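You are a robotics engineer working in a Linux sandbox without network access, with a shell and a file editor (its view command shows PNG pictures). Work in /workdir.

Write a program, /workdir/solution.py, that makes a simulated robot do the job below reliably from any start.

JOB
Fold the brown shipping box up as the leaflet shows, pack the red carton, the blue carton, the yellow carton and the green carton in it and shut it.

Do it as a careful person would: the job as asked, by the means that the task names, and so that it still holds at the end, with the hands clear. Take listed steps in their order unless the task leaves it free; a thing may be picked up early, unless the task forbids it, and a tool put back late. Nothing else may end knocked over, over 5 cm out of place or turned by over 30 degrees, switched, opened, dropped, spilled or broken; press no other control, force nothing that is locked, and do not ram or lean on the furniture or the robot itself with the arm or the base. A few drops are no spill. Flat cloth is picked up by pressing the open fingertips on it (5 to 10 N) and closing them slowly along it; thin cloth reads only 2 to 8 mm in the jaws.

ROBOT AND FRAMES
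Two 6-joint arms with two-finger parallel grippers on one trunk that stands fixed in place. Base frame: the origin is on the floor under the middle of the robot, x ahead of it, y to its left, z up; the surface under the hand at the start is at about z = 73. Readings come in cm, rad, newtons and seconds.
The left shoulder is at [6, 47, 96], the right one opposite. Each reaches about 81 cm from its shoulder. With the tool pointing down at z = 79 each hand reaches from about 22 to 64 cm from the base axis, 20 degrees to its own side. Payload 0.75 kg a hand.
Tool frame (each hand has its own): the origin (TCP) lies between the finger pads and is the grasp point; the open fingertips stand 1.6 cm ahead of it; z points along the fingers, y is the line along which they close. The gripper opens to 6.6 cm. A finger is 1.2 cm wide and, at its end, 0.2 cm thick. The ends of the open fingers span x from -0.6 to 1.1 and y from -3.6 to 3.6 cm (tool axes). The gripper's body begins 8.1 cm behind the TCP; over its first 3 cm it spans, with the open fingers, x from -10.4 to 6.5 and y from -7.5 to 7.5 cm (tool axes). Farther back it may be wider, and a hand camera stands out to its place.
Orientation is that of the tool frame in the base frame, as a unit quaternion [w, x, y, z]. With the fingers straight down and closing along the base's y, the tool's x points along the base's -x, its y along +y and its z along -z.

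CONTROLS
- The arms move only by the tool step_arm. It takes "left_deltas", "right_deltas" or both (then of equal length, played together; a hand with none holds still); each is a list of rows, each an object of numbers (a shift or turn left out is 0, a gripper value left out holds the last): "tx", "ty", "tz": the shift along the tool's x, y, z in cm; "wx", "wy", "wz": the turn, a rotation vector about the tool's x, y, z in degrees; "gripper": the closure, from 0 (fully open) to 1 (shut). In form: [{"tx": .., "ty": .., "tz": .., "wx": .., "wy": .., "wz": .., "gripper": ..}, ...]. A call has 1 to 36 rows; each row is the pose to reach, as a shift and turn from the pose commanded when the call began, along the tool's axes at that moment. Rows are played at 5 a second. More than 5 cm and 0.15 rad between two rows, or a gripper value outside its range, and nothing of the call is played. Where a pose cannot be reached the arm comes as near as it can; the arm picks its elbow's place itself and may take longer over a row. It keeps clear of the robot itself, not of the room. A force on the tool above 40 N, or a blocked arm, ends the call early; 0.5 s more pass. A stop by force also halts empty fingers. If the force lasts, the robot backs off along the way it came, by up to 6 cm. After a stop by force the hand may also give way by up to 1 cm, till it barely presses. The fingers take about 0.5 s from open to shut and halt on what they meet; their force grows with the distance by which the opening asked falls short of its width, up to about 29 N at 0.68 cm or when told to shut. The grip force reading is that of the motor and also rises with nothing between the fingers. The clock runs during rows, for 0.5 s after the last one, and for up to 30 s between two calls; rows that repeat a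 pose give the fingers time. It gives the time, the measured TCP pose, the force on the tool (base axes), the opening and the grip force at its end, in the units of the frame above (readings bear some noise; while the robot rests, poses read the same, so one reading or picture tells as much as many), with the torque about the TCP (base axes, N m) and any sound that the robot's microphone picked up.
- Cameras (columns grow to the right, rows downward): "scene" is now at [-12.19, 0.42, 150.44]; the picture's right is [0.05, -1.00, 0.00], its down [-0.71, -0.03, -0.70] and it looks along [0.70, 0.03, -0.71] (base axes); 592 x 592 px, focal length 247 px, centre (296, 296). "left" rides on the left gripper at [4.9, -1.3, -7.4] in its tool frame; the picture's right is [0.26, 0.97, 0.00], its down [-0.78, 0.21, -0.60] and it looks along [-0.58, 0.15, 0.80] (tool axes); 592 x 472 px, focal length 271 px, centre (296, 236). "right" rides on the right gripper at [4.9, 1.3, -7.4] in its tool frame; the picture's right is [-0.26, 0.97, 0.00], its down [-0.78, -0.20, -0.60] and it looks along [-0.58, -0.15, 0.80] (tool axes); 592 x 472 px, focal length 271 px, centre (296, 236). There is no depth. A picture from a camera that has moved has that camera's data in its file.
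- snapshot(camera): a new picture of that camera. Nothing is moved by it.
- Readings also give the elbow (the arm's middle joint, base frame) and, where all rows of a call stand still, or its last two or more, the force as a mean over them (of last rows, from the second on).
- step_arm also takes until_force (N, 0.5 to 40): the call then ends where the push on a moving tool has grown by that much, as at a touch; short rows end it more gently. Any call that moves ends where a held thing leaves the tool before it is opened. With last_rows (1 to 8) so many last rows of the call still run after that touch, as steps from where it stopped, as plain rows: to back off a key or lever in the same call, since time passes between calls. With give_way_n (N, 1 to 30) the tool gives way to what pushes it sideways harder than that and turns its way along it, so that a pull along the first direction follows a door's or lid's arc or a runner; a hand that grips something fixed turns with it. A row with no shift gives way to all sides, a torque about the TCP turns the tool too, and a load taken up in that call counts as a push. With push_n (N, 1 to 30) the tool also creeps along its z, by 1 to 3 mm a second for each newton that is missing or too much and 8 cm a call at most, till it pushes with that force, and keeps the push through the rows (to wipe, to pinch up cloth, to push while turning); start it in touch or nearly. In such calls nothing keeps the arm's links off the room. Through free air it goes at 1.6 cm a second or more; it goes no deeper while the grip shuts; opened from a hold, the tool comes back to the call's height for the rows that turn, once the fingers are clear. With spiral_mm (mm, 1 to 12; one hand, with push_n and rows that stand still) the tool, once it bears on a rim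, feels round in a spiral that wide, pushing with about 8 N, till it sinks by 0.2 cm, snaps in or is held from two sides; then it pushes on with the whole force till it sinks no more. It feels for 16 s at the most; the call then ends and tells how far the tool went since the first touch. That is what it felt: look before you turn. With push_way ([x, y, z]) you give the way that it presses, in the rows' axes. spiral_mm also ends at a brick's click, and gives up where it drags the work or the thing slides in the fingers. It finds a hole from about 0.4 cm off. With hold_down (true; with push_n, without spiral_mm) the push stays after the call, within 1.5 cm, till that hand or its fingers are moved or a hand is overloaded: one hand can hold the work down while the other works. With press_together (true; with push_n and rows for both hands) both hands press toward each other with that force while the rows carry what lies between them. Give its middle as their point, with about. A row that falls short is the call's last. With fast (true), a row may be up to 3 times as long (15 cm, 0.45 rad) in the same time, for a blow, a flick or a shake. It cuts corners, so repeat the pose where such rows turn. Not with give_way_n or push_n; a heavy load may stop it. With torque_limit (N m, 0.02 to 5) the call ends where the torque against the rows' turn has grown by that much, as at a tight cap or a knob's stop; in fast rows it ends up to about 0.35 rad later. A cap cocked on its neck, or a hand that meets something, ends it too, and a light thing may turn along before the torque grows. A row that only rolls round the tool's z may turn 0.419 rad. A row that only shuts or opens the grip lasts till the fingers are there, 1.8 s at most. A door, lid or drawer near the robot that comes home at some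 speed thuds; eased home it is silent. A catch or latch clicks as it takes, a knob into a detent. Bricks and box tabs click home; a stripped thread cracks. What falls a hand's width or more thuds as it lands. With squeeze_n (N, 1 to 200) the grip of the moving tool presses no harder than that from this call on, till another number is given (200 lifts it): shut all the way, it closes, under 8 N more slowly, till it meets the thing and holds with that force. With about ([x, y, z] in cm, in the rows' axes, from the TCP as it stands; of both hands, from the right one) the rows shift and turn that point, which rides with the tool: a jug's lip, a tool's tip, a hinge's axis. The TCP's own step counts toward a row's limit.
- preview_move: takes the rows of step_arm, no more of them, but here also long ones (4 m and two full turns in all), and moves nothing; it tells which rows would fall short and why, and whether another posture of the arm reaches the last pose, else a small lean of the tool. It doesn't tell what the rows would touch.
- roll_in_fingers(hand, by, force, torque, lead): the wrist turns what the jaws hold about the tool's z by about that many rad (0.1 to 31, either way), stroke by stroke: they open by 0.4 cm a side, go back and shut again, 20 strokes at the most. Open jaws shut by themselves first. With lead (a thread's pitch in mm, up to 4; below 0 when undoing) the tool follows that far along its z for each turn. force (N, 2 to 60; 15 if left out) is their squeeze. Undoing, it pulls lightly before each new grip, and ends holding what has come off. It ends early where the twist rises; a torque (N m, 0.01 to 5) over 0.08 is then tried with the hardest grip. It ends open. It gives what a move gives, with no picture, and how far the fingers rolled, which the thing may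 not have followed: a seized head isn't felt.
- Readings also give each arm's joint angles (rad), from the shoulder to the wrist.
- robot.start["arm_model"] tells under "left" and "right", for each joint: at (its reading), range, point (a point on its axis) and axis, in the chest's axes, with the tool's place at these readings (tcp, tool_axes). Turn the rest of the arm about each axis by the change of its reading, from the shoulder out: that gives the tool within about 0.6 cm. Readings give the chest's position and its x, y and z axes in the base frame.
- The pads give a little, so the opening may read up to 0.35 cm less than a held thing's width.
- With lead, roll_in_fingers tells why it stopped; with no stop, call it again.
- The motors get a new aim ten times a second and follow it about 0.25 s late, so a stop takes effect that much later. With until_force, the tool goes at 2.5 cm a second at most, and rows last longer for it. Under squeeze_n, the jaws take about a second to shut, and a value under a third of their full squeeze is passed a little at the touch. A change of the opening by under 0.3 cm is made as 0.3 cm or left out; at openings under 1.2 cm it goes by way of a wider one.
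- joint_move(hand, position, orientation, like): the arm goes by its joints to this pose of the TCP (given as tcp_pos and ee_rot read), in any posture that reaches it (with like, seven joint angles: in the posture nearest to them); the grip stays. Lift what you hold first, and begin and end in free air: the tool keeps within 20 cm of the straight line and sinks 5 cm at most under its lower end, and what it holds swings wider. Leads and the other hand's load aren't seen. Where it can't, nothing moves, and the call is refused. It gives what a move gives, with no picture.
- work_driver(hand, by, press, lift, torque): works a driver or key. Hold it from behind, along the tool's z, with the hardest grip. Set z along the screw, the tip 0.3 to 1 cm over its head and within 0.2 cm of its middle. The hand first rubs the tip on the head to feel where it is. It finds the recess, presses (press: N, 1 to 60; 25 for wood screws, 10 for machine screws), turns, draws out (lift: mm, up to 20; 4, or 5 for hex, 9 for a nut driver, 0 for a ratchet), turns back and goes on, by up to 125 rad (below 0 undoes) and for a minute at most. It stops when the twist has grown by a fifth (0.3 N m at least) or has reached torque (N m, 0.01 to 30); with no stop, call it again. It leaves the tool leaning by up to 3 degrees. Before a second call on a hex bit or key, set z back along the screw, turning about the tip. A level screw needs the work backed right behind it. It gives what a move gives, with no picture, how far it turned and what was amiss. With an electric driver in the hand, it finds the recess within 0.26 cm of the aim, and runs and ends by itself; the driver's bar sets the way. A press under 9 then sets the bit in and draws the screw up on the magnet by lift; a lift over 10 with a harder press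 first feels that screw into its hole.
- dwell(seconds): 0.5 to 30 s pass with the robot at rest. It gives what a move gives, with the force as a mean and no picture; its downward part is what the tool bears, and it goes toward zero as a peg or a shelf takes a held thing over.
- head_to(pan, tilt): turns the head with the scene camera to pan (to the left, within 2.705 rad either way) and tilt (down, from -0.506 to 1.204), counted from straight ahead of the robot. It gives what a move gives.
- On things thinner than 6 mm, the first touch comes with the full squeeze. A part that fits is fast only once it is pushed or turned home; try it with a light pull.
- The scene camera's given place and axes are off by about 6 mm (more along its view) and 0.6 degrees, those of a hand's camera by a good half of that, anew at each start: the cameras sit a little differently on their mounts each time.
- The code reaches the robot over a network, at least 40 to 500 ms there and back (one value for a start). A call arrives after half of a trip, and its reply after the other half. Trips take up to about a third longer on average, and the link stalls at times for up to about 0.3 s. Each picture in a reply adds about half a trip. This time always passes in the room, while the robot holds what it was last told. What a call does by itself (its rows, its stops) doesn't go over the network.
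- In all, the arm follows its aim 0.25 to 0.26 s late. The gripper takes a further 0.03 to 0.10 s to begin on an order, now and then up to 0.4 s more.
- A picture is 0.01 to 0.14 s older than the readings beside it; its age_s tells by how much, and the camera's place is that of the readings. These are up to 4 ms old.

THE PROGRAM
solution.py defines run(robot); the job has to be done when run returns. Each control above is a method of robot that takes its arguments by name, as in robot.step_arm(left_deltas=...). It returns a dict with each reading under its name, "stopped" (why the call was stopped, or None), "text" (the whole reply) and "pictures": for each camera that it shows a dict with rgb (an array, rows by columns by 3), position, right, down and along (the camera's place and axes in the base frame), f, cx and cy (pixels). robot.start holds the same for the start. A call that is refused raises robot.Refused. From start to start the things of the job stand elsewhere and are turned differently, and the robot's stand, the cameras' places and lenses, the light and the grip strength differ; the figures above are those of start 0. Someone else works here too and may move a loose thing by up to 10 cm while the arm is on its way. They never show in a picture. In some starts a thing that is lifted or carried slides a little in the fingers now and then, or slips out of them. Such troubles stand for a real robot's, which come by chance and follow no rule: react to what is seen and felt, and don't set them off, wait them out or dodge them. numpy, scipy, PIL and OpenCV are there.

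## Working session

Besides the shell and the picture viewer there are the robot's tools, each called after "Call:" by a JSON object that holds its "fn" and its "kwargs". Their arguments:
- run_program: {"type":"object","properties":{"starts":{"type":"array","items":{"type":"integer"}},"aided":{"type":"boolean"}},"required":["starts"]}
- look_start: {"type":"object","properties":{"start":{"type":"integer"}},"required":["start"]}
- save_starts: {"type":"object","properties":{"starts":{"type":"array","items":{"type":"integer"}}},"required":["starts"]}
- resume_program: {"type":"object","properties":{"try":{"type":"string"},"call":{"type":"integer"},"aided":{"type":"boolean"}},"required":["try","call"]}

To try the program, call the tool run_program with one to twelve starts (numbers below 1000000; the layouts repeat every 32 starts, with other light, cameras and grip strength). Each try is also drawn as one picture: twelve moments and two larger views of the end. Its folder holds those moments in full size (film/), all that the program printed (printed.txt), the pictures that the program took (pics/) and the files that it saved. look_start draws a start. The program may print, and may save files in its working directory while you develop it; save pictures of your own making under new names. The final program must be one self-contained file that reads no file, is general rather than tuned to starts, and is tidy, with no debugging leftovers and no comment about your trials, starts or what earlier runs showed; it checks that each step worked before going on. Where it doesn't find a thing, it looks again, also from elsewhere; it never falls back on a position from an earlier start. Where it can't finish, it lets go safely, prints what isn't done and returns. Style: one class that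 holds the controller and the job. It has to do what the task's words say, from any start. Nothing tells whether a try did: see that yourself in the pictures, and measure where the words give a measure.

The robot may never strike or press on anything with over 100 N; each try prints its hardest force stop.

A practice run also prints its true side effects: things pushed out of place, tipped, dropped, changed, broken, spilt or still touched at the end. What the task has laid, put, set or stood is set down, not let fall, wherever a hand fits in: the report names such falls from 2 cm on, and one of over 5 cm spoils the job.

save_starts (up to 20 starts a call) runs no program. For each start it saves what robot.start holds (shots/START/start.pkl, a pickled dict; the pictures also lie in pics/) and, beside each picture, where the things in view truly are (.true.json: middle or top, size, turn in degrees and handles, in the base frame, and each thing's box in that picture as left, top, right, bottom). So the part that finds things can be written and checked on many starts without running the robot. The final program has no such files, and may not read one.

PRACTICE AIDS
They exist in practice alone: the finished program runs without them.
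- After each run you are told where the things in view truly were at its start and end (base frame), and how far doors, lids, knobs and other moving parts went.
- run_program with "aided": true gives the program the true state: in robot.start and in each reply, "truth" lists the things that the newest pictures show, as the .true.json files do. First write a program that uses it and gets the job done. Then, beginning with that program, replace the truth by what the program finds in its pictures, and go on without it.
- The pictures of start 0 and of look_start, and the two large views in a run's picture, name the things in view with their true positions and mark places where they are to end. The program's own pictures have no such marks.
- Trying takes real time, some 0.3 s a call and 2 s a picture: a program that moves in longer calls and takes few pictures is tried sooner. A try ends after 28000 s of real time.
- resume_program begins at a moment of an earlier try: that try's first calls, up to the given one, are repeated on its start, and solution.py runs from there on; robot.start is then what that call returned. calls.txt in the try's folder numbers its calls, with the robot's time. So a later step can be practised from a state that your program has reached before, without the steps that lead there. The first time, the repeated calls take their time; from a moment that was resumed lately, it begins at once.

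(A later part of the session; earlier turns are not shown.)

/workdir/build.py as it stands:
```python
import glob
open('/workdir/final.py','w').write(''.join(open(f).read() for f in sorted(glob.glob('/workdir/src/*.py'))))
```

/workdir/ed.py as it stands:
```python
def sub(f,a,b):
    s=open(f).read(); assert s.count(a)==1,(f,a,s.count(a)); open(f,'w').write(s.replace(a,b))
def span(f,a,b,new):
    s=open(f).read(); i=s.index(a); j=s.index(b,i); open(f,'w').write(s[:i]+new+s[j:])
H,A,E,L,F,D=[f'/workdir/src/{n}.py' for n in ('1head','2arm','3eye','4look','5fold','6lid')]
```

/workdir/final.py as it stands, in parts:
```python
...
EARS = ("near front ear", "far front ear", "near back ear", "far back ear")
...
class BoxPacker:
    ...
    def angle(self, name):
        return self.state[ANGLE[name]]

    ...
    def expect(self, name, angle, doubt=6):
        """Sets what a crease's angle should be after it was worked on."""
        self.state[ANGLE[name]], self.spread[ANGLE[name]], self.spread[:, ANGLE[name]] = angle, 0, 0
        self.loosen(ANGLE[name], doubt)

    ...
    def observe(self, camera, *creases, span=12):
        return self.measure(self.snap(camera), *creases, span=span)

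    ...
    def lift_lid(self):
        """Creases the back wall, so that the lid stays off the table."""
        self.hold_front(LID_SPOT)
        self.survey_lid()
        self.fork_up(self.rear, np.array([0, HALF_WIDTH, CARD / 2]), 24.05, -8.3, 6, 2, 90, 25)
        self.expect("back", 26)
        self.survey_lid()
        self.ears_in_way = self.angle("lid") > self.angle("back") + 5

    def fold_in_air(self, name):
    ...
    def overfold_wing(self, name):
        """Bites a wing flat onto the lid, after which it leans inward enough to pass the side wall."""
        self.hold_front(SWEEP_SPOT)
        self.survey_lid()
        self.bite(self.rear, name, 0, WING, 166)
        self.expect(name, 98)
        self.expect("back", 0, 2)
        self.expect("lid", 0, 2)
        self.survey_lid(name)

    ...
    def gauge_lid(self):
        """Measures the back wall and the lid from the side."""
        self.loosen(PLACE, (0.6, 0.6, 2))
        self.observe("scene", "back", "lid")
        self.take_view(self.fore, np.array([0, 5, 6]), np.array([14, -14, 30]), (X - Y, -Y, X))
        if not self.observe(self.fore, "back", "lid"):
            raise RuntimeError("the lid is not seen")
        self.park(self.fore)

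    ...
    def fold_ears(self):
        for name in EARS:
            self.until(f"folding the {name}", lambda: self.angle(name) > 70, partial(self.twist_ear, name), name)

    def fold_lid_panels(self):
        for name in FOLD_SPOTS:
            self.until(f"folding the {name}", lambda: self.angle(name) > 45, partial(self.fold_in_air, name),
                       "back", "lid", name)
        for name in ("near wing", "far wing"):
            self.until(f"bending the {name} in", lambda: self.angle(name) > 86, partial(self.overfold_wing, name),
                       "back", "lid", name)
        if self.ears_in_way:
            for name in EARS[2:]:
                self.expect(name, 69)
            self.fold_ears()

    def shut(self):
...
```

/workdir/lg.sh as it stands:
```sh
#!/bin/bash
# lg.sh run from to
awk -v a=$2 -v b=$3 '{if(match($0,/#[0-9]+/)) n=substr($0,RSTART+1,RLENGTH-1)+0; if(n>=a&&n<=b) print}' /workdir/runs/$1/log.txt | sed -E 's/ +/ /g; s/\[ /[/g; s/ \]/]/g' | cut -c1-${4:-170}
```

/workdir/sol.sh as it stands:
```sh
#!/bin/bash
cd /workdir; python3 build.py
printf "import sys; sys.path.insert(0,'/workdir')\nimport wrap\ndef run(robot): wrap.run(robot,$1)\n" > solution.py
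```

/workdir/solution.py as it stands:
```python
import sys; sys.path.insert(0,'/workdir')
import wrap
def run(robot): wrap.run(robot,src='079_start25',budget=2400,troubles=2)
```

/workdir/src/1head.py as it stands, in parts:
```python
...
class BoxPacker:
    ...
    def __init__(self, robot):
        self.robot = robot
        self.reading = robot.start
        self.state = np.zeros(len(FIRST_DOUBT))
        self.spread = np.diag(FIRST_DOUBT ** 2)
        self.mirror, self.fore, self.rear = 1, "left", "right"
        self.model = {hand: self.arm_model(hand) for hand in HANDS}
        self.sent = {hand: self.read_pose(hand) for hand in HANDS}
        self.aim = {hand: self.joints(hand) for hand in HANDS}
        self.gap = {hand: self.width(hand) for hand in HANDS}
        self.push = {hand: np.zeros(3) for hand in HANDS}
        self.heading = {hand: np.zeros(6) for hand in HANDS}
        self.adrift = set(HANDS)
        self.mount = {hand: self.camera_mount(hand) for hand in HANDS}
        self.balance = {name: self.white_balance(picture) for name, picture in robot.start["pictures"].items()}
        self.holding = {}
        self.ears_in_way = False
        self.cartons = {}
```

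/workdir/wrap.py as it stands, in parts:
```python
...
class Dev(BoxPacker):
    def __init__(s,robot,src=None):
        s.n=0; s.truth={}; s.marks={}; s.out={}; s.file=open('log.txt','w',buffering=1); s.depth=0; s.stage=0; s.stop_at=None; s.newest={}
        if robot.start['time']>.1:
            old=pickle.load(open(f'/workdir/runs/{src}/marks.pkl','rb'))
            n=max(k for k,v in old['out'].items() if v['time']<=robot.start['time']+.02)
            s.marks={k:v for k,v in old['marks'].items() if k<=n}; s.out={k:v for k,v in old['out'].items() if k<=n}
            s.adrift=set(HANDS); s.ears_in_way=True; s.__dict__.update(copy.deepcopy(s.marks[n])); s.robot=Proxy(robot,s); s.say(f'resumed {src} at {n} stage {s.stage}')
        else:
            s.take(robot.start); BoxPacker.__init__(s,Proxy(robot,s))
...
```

```bash
cd /workdir && ./lg.sh 080_start25 597 654 260 | sed -E 's/ (fr|in|nfe|ffe)=[-0-9\/]+\??//g' | cut -c1-200
```

```text
 #597 R13 [9.66 18.83 24.52] e[-0.12 0.01 0.1] F[2. 4. -1.] w6.6/0 | [40. 4.1 182.] t0 top=86 bk=3 lid=8? flap=66 nW=89 nbe=81 nwg=94 fW=89 fbe=86 fwg=94?
 #598 snap right | [40. 4.1 182.] t0 top=86 bk=3 lid=8? flap=66 nW=89 nbe=81 nwg=94 fW=89 fbe=86 fwg=94?
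 fit right 232/2 d[-0.37 0.06 -0.04] dq0.00
 fit right 233/2 d[-0.37 0.07 -0.06] dq0.00
 fit right 233/2 d[-0.37 0.07 -0.06] dq0.00
 -> err [-0.37 -0.03 -0.06] top=80/86 nbe=85/81 fbe=78/86
 > approach right
 option (15, 1) 0.17
 #599 R24 [-0.18 30.61 12.05] e[-0.18 -0.03 0.05] F[0. -1. 3.] w0.0/26 | [40. 4.1 182.] t0 top=86 bk=3? lid=8 flap=66 nW=89 nbe=81? nwg=94 fW=89 fbe=86 fwg=94
 #600 R3 [-0.14 30.56 7.05] e[-0.14 -0.07 -0.01] F[-1. -0. 2.] w0.0/26 | [40. 4.1 182.] t0 top=86 bk=3? lid=8 flap=66 nW=89 nbe=81? nwg=94 fW=89 fbe=86 fwg=94
 #601 snap right | [40. 4.1 182.] t0 top=86 bk=3? lid=8 flap=66 nW=89 nbe=81? nwg=94 fW=89 fbe=86? fwg=94
 fit right 109/0 d[-0.08 -0.12 0.02] dq0.02
 -> err [-0.45 -0.16 -0.04] top=81/86 nbe=85/81 fbe=78/86
 #602 L8 [-0.27 -8.3 1.73] e[0.18 -0.18 -0.31] F[-5. 6. -4.] w0.8/33 | [40. 4.3 182.] t7 top=85 bk=3? lid=8 flap=66 nW=89 nbe=81? nwg=94 fW=89 fbe=86? fwg=94
 #603 R5 [-0.12 27.63 1.15] e[-0.12 -0. 0.08] F[4. 1. 3.] w0.0/26 | [40. 4.3 182.] t7 top=85 bk=3? lid=8 flap=66 nW=89 nbe=81? nwg=94 fW=89 fbe=86? fwg=94
 #604 L8 [-0.42 -7.99 1.64] e[0.03 -0.15 -0.36] F[3. -4. 10.] w0.8/33 R8 [-0.18 25.48 7.55] e[-0.18 0.02 -0.15] F[0. 1. -4.] w0.0/26 | [40.2 4.1 182.] t0 top=85 bk=3? lid=24 flap=66 nW=89 nbe=81? nwg=
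 > let_go left
 #605 L5 [-0.45 -7.95 1.74] e[-0.01 -0.11 -0.27] F[1. -1. 1.] w3.9/0 | [40.2 4.1 182.] t0 top=84 bk=3? lid=24 flap=66 nW=89 nbe=81? nwg=94 fW=89 fbe=86? fwg=94
 #606 L3 [-0.39 -7.73 7.95] e[0.05 0.11 -0.05] F[0. -0. -3.] w3.9/0 | [40.3 4.1 182.] t0 top=84 bk=3? lid=24 flap=66 nW=89 nbe=81? nwg=94 fW=89 fbe=86? fwg=94
 #607 L13 [8.58 -29.34 19.11] e[0.03 0.03 0.11] F[-3. 2. -1.] w6.6/0 | [40.3 4.2 182.] t0 top=84 bk=8 lid=24 flap=66 nW=89 nbe=81? nwg=94 fW=89 fbe=86 fwg=94
 > approach left 0.15
 option (45, 1) 0.58
 #608 L9 [-0.09 -9.29 9.28] e[-0.09 -0.03 -0.21] F[4. -2. 2.] w5.0/0 | [40.3 4.2 182.] t0 top=84 bk=8? lid=24 flap=66 nW=89 nbe=81? nwg=94 fW=89 fbe=86? fwg=94
 #609 snap left | [40.3 4.2 182.] t0 top=84 bk=8? lid=24 flap=66 nW=89 nbe=81? nwg=94 fW=89 fbe=86? fwg=94
 fit left 100/53 d[0.16 0.35 0.23] dq0.03
 -> err [-0.59 0.09 0.18] top=81/84 bk=27/8 lid=6/24 nW=94/89 nbe=85/81 fbe=78/86
 #610 L11 [0.02 -7.21 5.19] e[0.02 0.04 -0.29] F[-0. -1. 22.] w5.0/0 | [40.3 4.2 183.] t0 top=84 bk=8? lid=25 flap=66 nW=89 nbe=81? nwg=94 fW=89 fbe=86? fwg=94
 #611 R35 [-0.14 1.06 10.8] e[-0.14 -1.06 2.31] F[2. -4. 12.] w0.0/26 | [40.3 4.2 183.] t0 top=84 bk=8? lid=128 flap=66 nW=89 nbe=162 nwg=109 fW=89? fbe=86? fwg=108
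 #612 R19 [-0.09 16.53 15.67] e[-0.09 -0.17 0.02] F[-4. -3. -2.] w0.0/26 | [40.3 4.2 183.] t0 top=84 bk=8? lid=72 flap=66 nW=89 nbe=162? nwg=94 fW=89 fbe=86? fwg=94
 #613 R3 [-0.07 21.53 17.71] e[-0.07 -0.17 0.06] F[-4. -2. -1.] w0.0/26 | [40.3 4.2 183.] t0 top=84 bk=8? lid=66 flap=66 nW=89 nbe=162? nwg=94 fW=89 fbe=86? fwg=94
 > let_go left right
 #614 L6 [-0.03 -7.16 5.25] e[-0.03 0.09 -0.23] F[3. -1. 1.] w5.0/0 | [40.3 4.1 183.] t0 top=85 bk=8? lid=66 flap=66 nW=89 nbe=162? nwg=94 fW=89 fbe=86? fwg=94
 #615 L3 [-0.11 -9.54 10.97] e[-0.11 0. -0.06] F[-4. 3. -2.] w5.0/0 | [40.3 4.1 183.] t0 top=85 bk=8? lid=66 flap=66 nW=89 nbe=162? nwg=94 fW=89 fbe=86? fwg=94
 #616 R3 [-0.04 21.66 17.78] e[-0.04 -0.04 0.14] F[-4. -2. -2.] w4.0/0 | [40.3 4.1 183.] t0 top=85 bk=8? lid=66 flap=66 nW=89 nbe=162? nwg=94 fW=89 fbe=86? fwg=94
 #617 R3 [0.7 23.8 23.23] e[-0.14 0.01 0.03] F[1. 1. -3.] w4.0/0 | [40.3 4.1 183.] t0 top=85 bk=8? lid=66 flap=66 nW=89 nbe=162? nwg=94 fW=89 fbe=86? fwg=94
 #618 L8 [8.8 -29.11 19.07] e[0.18 -0.06 0.07] F[-4. 2. -0.] w6.6/0 | [40.3 4.1 183.] t0 top=85 bk=4 lid=66 flap=66 nW=89? nbe=90 nwg=94 fW=89? fbe=92 fwg=94
 #619 R14 [11.04 36.88 19.2] e[-0.09 -0.02 0.2] F[-4. -2. -1.] w6.6/0 | [40.3 4.1 183.] t0 top=85 bk=4? lid=66 flap=66 nW=89 nbe=90 nwg=94 fW=89? fbe=92? fwg=94
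 > gauge_lid
 #620 snap scene | [40.3 4.1 183.] t0 top=85 bk=4? lid=66 flap=66 nW=89 nbe=90 nwg=94 fW=89? fbe=92? fwg=94
 fit scene 401/12 d[0.13 -0.26 0.42] dq0.00
 fit scene 416/12 d[0.21 -0.25 0.88] dq0.00
 fit scene 403/13 d[0.1 -0.28 0.37] dq0.00
 fit scene 414/11 d[0.21 -0.25 0.88] dq0.00
 fit scene 412/12 d[0.2 -0.25 0.85] dq0.00
 -> err [-0.38 -0.05 0.06] top=81/85 nW=94/89 nbe=85/90 fbe=79/92
 #621 L8 [8.99 -8.11 23.55] e[0.06 -0.06 0.1] F[3. -3. -0.] w6.6/0 | [40.3 4.1 183.] t0 top=85 bk=4? lid=66 flap=66 nW=89 nbe=90 nwg=94 fW=89 fbe=92? fwg=94?
 #622 snap left | [40.3 4.1 183.] t0 top=85 bk=4? lid=66 flap=66 nW=89 nbe=90 nwg=94 fW=89 fbe=92? fwg=94?
 fit left 259/1 d[0.06 0.09 -0.06] dq0.02
 fit left 262/0 d[0.05 0.09 -0.05] dq0.02
 fit left 260/1 d[0.05 0.09 -0.04] dq0.02
 fit left 262/0 d[0.05 0.09 -0.05] dq0.02
 fit left 261/0 d[0.06 0.09 -0.05] dq0.02
 -> err [-0.32 0.04 0.01] top=80/85 nW=94/89 nbe=85/90 fbe=79/92
 #623 L8 [8.5 -29.22 18.96] e[0.06 0.13 -0.04] F[-4. 2. -0.] w6.6/0 | [40.3 4.1 183.] t0 top=85 bk=4? lid=66 flap=66 nW=89 nbe=90 nwg=94 fW=89? fbe=92? fwg=94
@@ 623 shutting the lid | err [-0.32 0.04 0.01] top=80/85 nW=94/89 nbe=85/90 fbe=79/92
> tuck_lid
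 @@ 623 moving the box | err [-0.32 0.04 0.01] top=80/85 nW=94/89 nbe=85/90 fbe=79/92
 > let_go left right
 > let_go left right
 > grip_wall left [-0. -7.8 -0.] [1. 0. 0.]
 > approach left 0.14
 option (0, 1) 0.45
 #624 L13 [-0.05 -7.67 8.] e[-0.05 0.13 0.] F[4. -5. 0.] w4.0/0 | [40.3 4.1 183.] t0 top=85 bk=4 lid=66? flap=66 nW=89 nbe=90 nwg=94? fW=89 fbe=92 fwg=94?
 #625 snap left | [40.3 4.1 183.] t0 top=85 bk=4 lid=66 flap=66 nW=89 nbe=90? nwg=94? fW=89 fbe=92 fwg=94?
 fit left 59/0 d[-0.07 -0.02 -0.1] dq0.01
 -> err [-0.39 0.02 -0.09] top=80/85 nW=94/89 nbe=85/90 fbe=79/92
 #626 L4 [0.16 -7.7 2.01] e[0.16 0.1 0.01] F[-1. 1. 1.] w4.0/0 | [40.3 4.1 183.] t0 top=85 bk=4 lid=66 flap=66 nW=89 nbe=90? nwg=94? fW=89 fbe=92 fwg=94?
 #627 L1 [0.2 -7.73 1.82] e[0.2 0.07 -0.18] F[-2. 2. 10.] w0.8/33 | [40.3 4.1 183.] t0 top=85 bk=4 lid=65 flap=66 nW=89 nbe=90? nwg=94? fW=89 fbe=92 fwg=94?
 #628 L3 [0.2 -7.73 1.82] e[0.2 0.07 -0.18] F[-3. 3. 16.] w0.8/32 | [40.3 4.1 183.] t0 top=85 bk=4 lid=65 flap=66 nW=89 nbe=90? nwg=94? fW=89 fbe=92 fwg=94?
 > slide left [39.7 14.7 183.]
 #629 L17 [-0.22 -18.32 1.84] e[0.1 0.06 -0.16] F[-1. 2. 8.] w0.8/33 | [40.2 14.6 182.] t0 top=85 bk=4 lid=65 flap=66? nW=89 nbe=90? nwg=94? fW=89 fbe=92 fwg=94
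 > let_go left
 #630 L5 [0.11 -7.78 1.84] e[0.11 0.02 -0.16] F[-2. 1. -1.] w3.9/0 | [40.2 14.6 182.] t0 top=84 bk=4 lid=65 flap=66? nW=89 nbe=90? nwg=94? fW=89 fbe=92 fwg=94
 #631 L3 [-0.08 -7.8 8.02] e[-0.08 0. 0.02] F[-0. -0. -3.] w3.9/0 | [40.2 14.6 182.] t0 top=84 bk=4 lid=65 flap=66? nW=89 nbe=90? nwg=94? fW=89 fbe=92 fwg=94
 #632 L13 [8.72 -18.74 18.93] e[-0.01 0.04 -0.07] F[-4. 3. -1.] w6.6/0 | [40.2 14.6 182.] t0 top=84 bk=4? lid=65 flap=66 nW=89 nbe=90? nwg=94 fW=89 fbe=92 fwg=94?
 > survey left
 #633 L12 [1.19 4.24 23.68] e[0.13 -0.09 -0.18] F[3. -6. -2.] w6.6/0 | [40.2 14.6 182.] t0 top=84 bk=4 lid=65 flap=66 nW=89 nbe=90? nwg=94 fW=89? fbe=92 fwg=94
 #634 snap left | [40.2 14.6 182.] t0 top=84 bk=4 lid=65 flap=66 nW=89 nbe=89 nwg=94 fW=89? fbe=92 fwg=94
 fit left 250/0 d[0.1 0.02 -0.11] dq0.00
 -> err [-0.4 0.12 0.89] top=79/84 nbe=85/89 fbe=80/92
 > let_go left right
 #635 L12 [9.03 -18.76 19.02] e[0.17 0. 0.02] F[-3. 4. 1.] w6.6/0 | [40.2 14.6 182.] t0 top=84 bk=4? lid=65? flap=66 nW=89 nbe=89 nwg=94 fW=89 fbe=92 fwg=94?
 > approach left
 option (12, 1) 0.27
 #636 L13 [0.05 15.81 17.76] e[0.05 0.07 -0.1] F[3. -6. -1.] w6.6/0 | [40.2 14.6 182.] t0 top=84 bk=4 lid=65 flap=66 nW=89 nbe=89 nwg=94 fW=89 fbe=92 fwg=94
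 #637 snap left | [40.2 14.6 182.] t0 top=84 bk=4 lid=65 flap=66 nW=89 nbe=89 nwg=94 fW=89 fbe=92 fwg=94
 fit left 126/0 d[-0.05 -0.06 -0.09] dq0.01
 -> err [-0.46 0.05 0.8] top=79/84 nbe=85/89 fbe=80/92
 #638 L29 [-0.08 -5.89 9.23] e[-0.08 0.1 -0.11] F[-1. 1. 2.] w6.6/0 | [40.2 14.7 182.] t0 top=84 bk=6 lid=67 flap=66? nW=89 nbe=90 nwg=94? fW=89 fbe=92 fwg=94?
 option (45, 1) 0.28
 #639 R12 [-0.18 12.28 7.99] e[-0.18 0.17 -0.01] F[5. 4. 1.] w4.9/0 | [40.2 14.7 182.] t0 top=84 bk=9 lid=90 flap=66 nW=89? nbe=90 nwg=94 fW=89? fbe=92? fwg=94
 #640 R1 [-0.23 12.21 7.67] e[-0.23 0.11 0.08] F[4. 5. 2.] w4.9/0 | [40.2 14.7 182.] t0 top=84 bk=9 lid=91 flap=66 nW=89? nbe=90? nwg=94 fW=89? fbe=92 fwg=94
 #641 R8 [-0.07 9.15 3.52] e[-0.07 0.05 -0.07] F[5. 5. 2.] w4.9/0 | [40. 19.2 182.] t0 top=84 bk=8 lid=79 flap=66 nW=89? nbe=89 nwg=94 fW=89? fbe=92 fwg=94
 #642 L2 [-0.08 -5.23 8.91] e[-0.08 0.09 -0.07] F[3. -3. 1.] w5.9/0 | [40. 19.2 182.] t0 top=84 bk=8 lid=79 flap=66 nW=89? nbe=89 nwg=94 fW=89? fbe=92 fwg=94
 #643 L6 [-0.04 -4.08 8.64] e[-0.04 0.3 0.11] F[-4. 4. -1.] w4.0/0 R6 [0.06 8.91 3.56] e[0.05 -0.19 -0.03] F[4. 4. 2.] w4.9/0 | [40. 19.5 182.] t0 top=84 bk=8 lid=78 flap=66 nW=89? nbe=89 nwg=94 fW=89
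 #644 L6 [0.06 -4.39 6.32] e[0.06 0.42 0.03] F[-1. 0. 2.] w4.0/0 | [40. 19.5 182.] t0 top=84 bk=8 lid=78 flap=66? nW=89 nbe=89 nwg=94 fW=89? fbe=92 fwg=94
 #645 L3 [0.21 -6.29 6.14] e[0.21 -0.09 -0.35] F[3. -3. 1.] w6.6/0 R3 [-0.11 8.95 3.53] e[-0.12 -0.16 -0.06] F[1. 0. 1.] w4.9/0 | [40. 19.6 182.] t0 top=84 bk=8 lid=77 flap=66? nW=89? nbe=89 nwg=94 fW
 #646 L7 [0.68 -6.91 3.93] e[0.68 -0.46 -1.11] F[3. -3. 1.] w6.6/0 | [40. 19.6 182.] t0 top=84 bk=8 lid=76 flap=66? nW=89 nbe=89 nwg=94 fW=89? fbe=92 fwg=94?
 #647 L15 [0.1 -6.4 10.98] e[0.09 0.05 -0.06] F[-1. -1. -4.] w6.6/0 R15 [-0.21 12.17 7.61] e[-0.22 0.06 0.03] F[-5. -4. -3.] w4.9/0 | [40. 19.6 182.] t0 top=84 bk=7 lid=67 flap=66 nW=89? nbe=89 nwg=94
 > let_go left right
 #648 L13 [8.86 -18.72 19.01] e[0.02 0.08 0.01] F[-4. 2. -1.] w6.6/0 | [40. 19.6 182.] t0 top=84 bk=7 lid=67 flap=66 nW=89? nbe=89 nwg=94 fW=89? fbe=92 fwg=94
 #649 R12 [12.17 47.24 19.01] e[0.12 0.12 0.01] F[-4. -2. 0.] w6.6/0 | [40. 19.6 182.] t0 top=84 bk=7? lid=67? flap=66 nW=89 nbe=89 nwg=94 fW=89 fbe=92 fwg=94?
 #650 | [40. 19.6 182.] t0 top=84 bk=7? lid=67? flap=66 nW=89 nbe=89 nwg=94 fW=89 fbe=92 fwg=94?
 > gauge_lid
 #651 snap scene | [40. 19.6 182.] t0 top=84 bk=7? lid=67? flap=66 nW=89 nbe=89 nwg=94 fW=89 fbe=92 fwg=94?
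 fit scene 208/197 d[-0.03 0.33 -0.83] dq0.00
 fit scene 206/196 d[-0.03 0.35 -0.9] dq0.00
 fit scene 171/168 d[0.02 -0.28 -0.28] dq0.00
 fit scene 202/135 d[-0.02 0.83 0.85] dq0.00
 fit scene 202/135 d[-0.02 0.83 0.85] dq0.00
 fit scene 430/16 d[-0.24 4.71 0.46] dq0.00
 fit scene 430/16 d[-0.24 4.71 0.46] dq0.00
 fit scene 430/15 d[-0.24 4.71 0.46] dq0.00
 fit scene 431/16 d[-0.25 4.71 0.46] dq0.00
 fit scene 432/15 d[-0.25 4.71 0.47] dq0.00
 -> err [-0.51 -0.24 1.27] top=79/84 bk=2/7 lid=71/67 flap=89/66 nbe=85/89 fbe=81/92
 #652 L8 [8.89 -8.06 23.52] e[-0.04 -0.01 0.07] F[-5. 3. 2.] w6.6/0 | [40. 19.6 182.] t0 top=84 bk=7? lid=67 flap=66 nW=89 nbe=89 nwg=94 fW=89 fbe=92? fwg=94?
 #653 snap left | [40. 19.6 182.] t0 top=84 bk=7? lid=67 flap=66 nW=89 nbe=89 nwg=94 fW=89 fbe=92? fwg=94?
 fit left 205/6 d[0.06 0.25 -0.44] dq0.01
 fit left 207/6 d[0.06 0.25 -0.41] dq0.01
 fit left 220/7 d[0.09 0.25 -0.46] dq0.01
 fit left 207/6 d[0.06 0.25 -0.41] dq0.01
 fit left 217/8 d[0.1 0.25 -0.43] dq0.01
 -> err [-0.41 0.01 0.8] top=79/84 bk=21/7 lid=49/67 flap=89/66 nbe=85/89 fbe=81/92
 #654 L8 [8.84 -13.85 18.96] e[-0.08 -0. -0.04] F[3. -3. -1.] w6.6/0 | [40. 19.6 182.] t0 top=84 bk=7? lid=67? flap=66 nW=89 nbe=89 nwg=94 fW=89 fbe=92 fwg=94?
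@@ 654 shutting the lid | err [-0.41 0.01 0.8] top=79/84 bk=21/7 lid=49/67 flap=89/66 nbe=85/89 fbe=81/92
> tuck_lid
 @@ 654 moving the box | err [-0.41 0.01 0.8] top=79/84 bk=21/7 lid=49/67 flap=89/66 nbe=85/89 fbe=81/92
 > let_go left right
 > let_go left right
 > grip_wall left [-0. -7.8 -0.] [1. 0. 0.]
 > approach left 0.14
 option (0, 1) 0.63
```

```bash
cd /workdir && python3 - <<'E'
from ed import *
sub(D,'''        self.ears_in_way = self.angle("lid") > self.angle("back") + 5
''','')
sub(D,'''        if self.ears_in_way:
            for name in EARS[2:]:
                self.expect(name, 69)
            self.fold_ears()
''','')
sub(H,'        self.ears_in_way = False\n','')
sub(D,'''        self.observe("scene", "back", "lid")
''','''        self.observe("scene", "back", "lid", "flap")
''')
sub(D,'''if not self.observe(self.fore, "back", "lid"):''','''if not self.observe(self.fore, "back", "lid", "flap"):''')
sub(D,'self.expect(name, 98)','self.expect(name, 94, 2)')
sub(D,'''self.angle(name) > 86, partial(self.overfold''','''self.angle(name) > 85, partial(self.overfold''')
s=open('wrap.py').read().replace(" s.ears_in_way=True;","")
open('wrap.py','w').write(s)
E
./sol.sh "budget=3600,troubles=4"
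```

```text
(no output)
```

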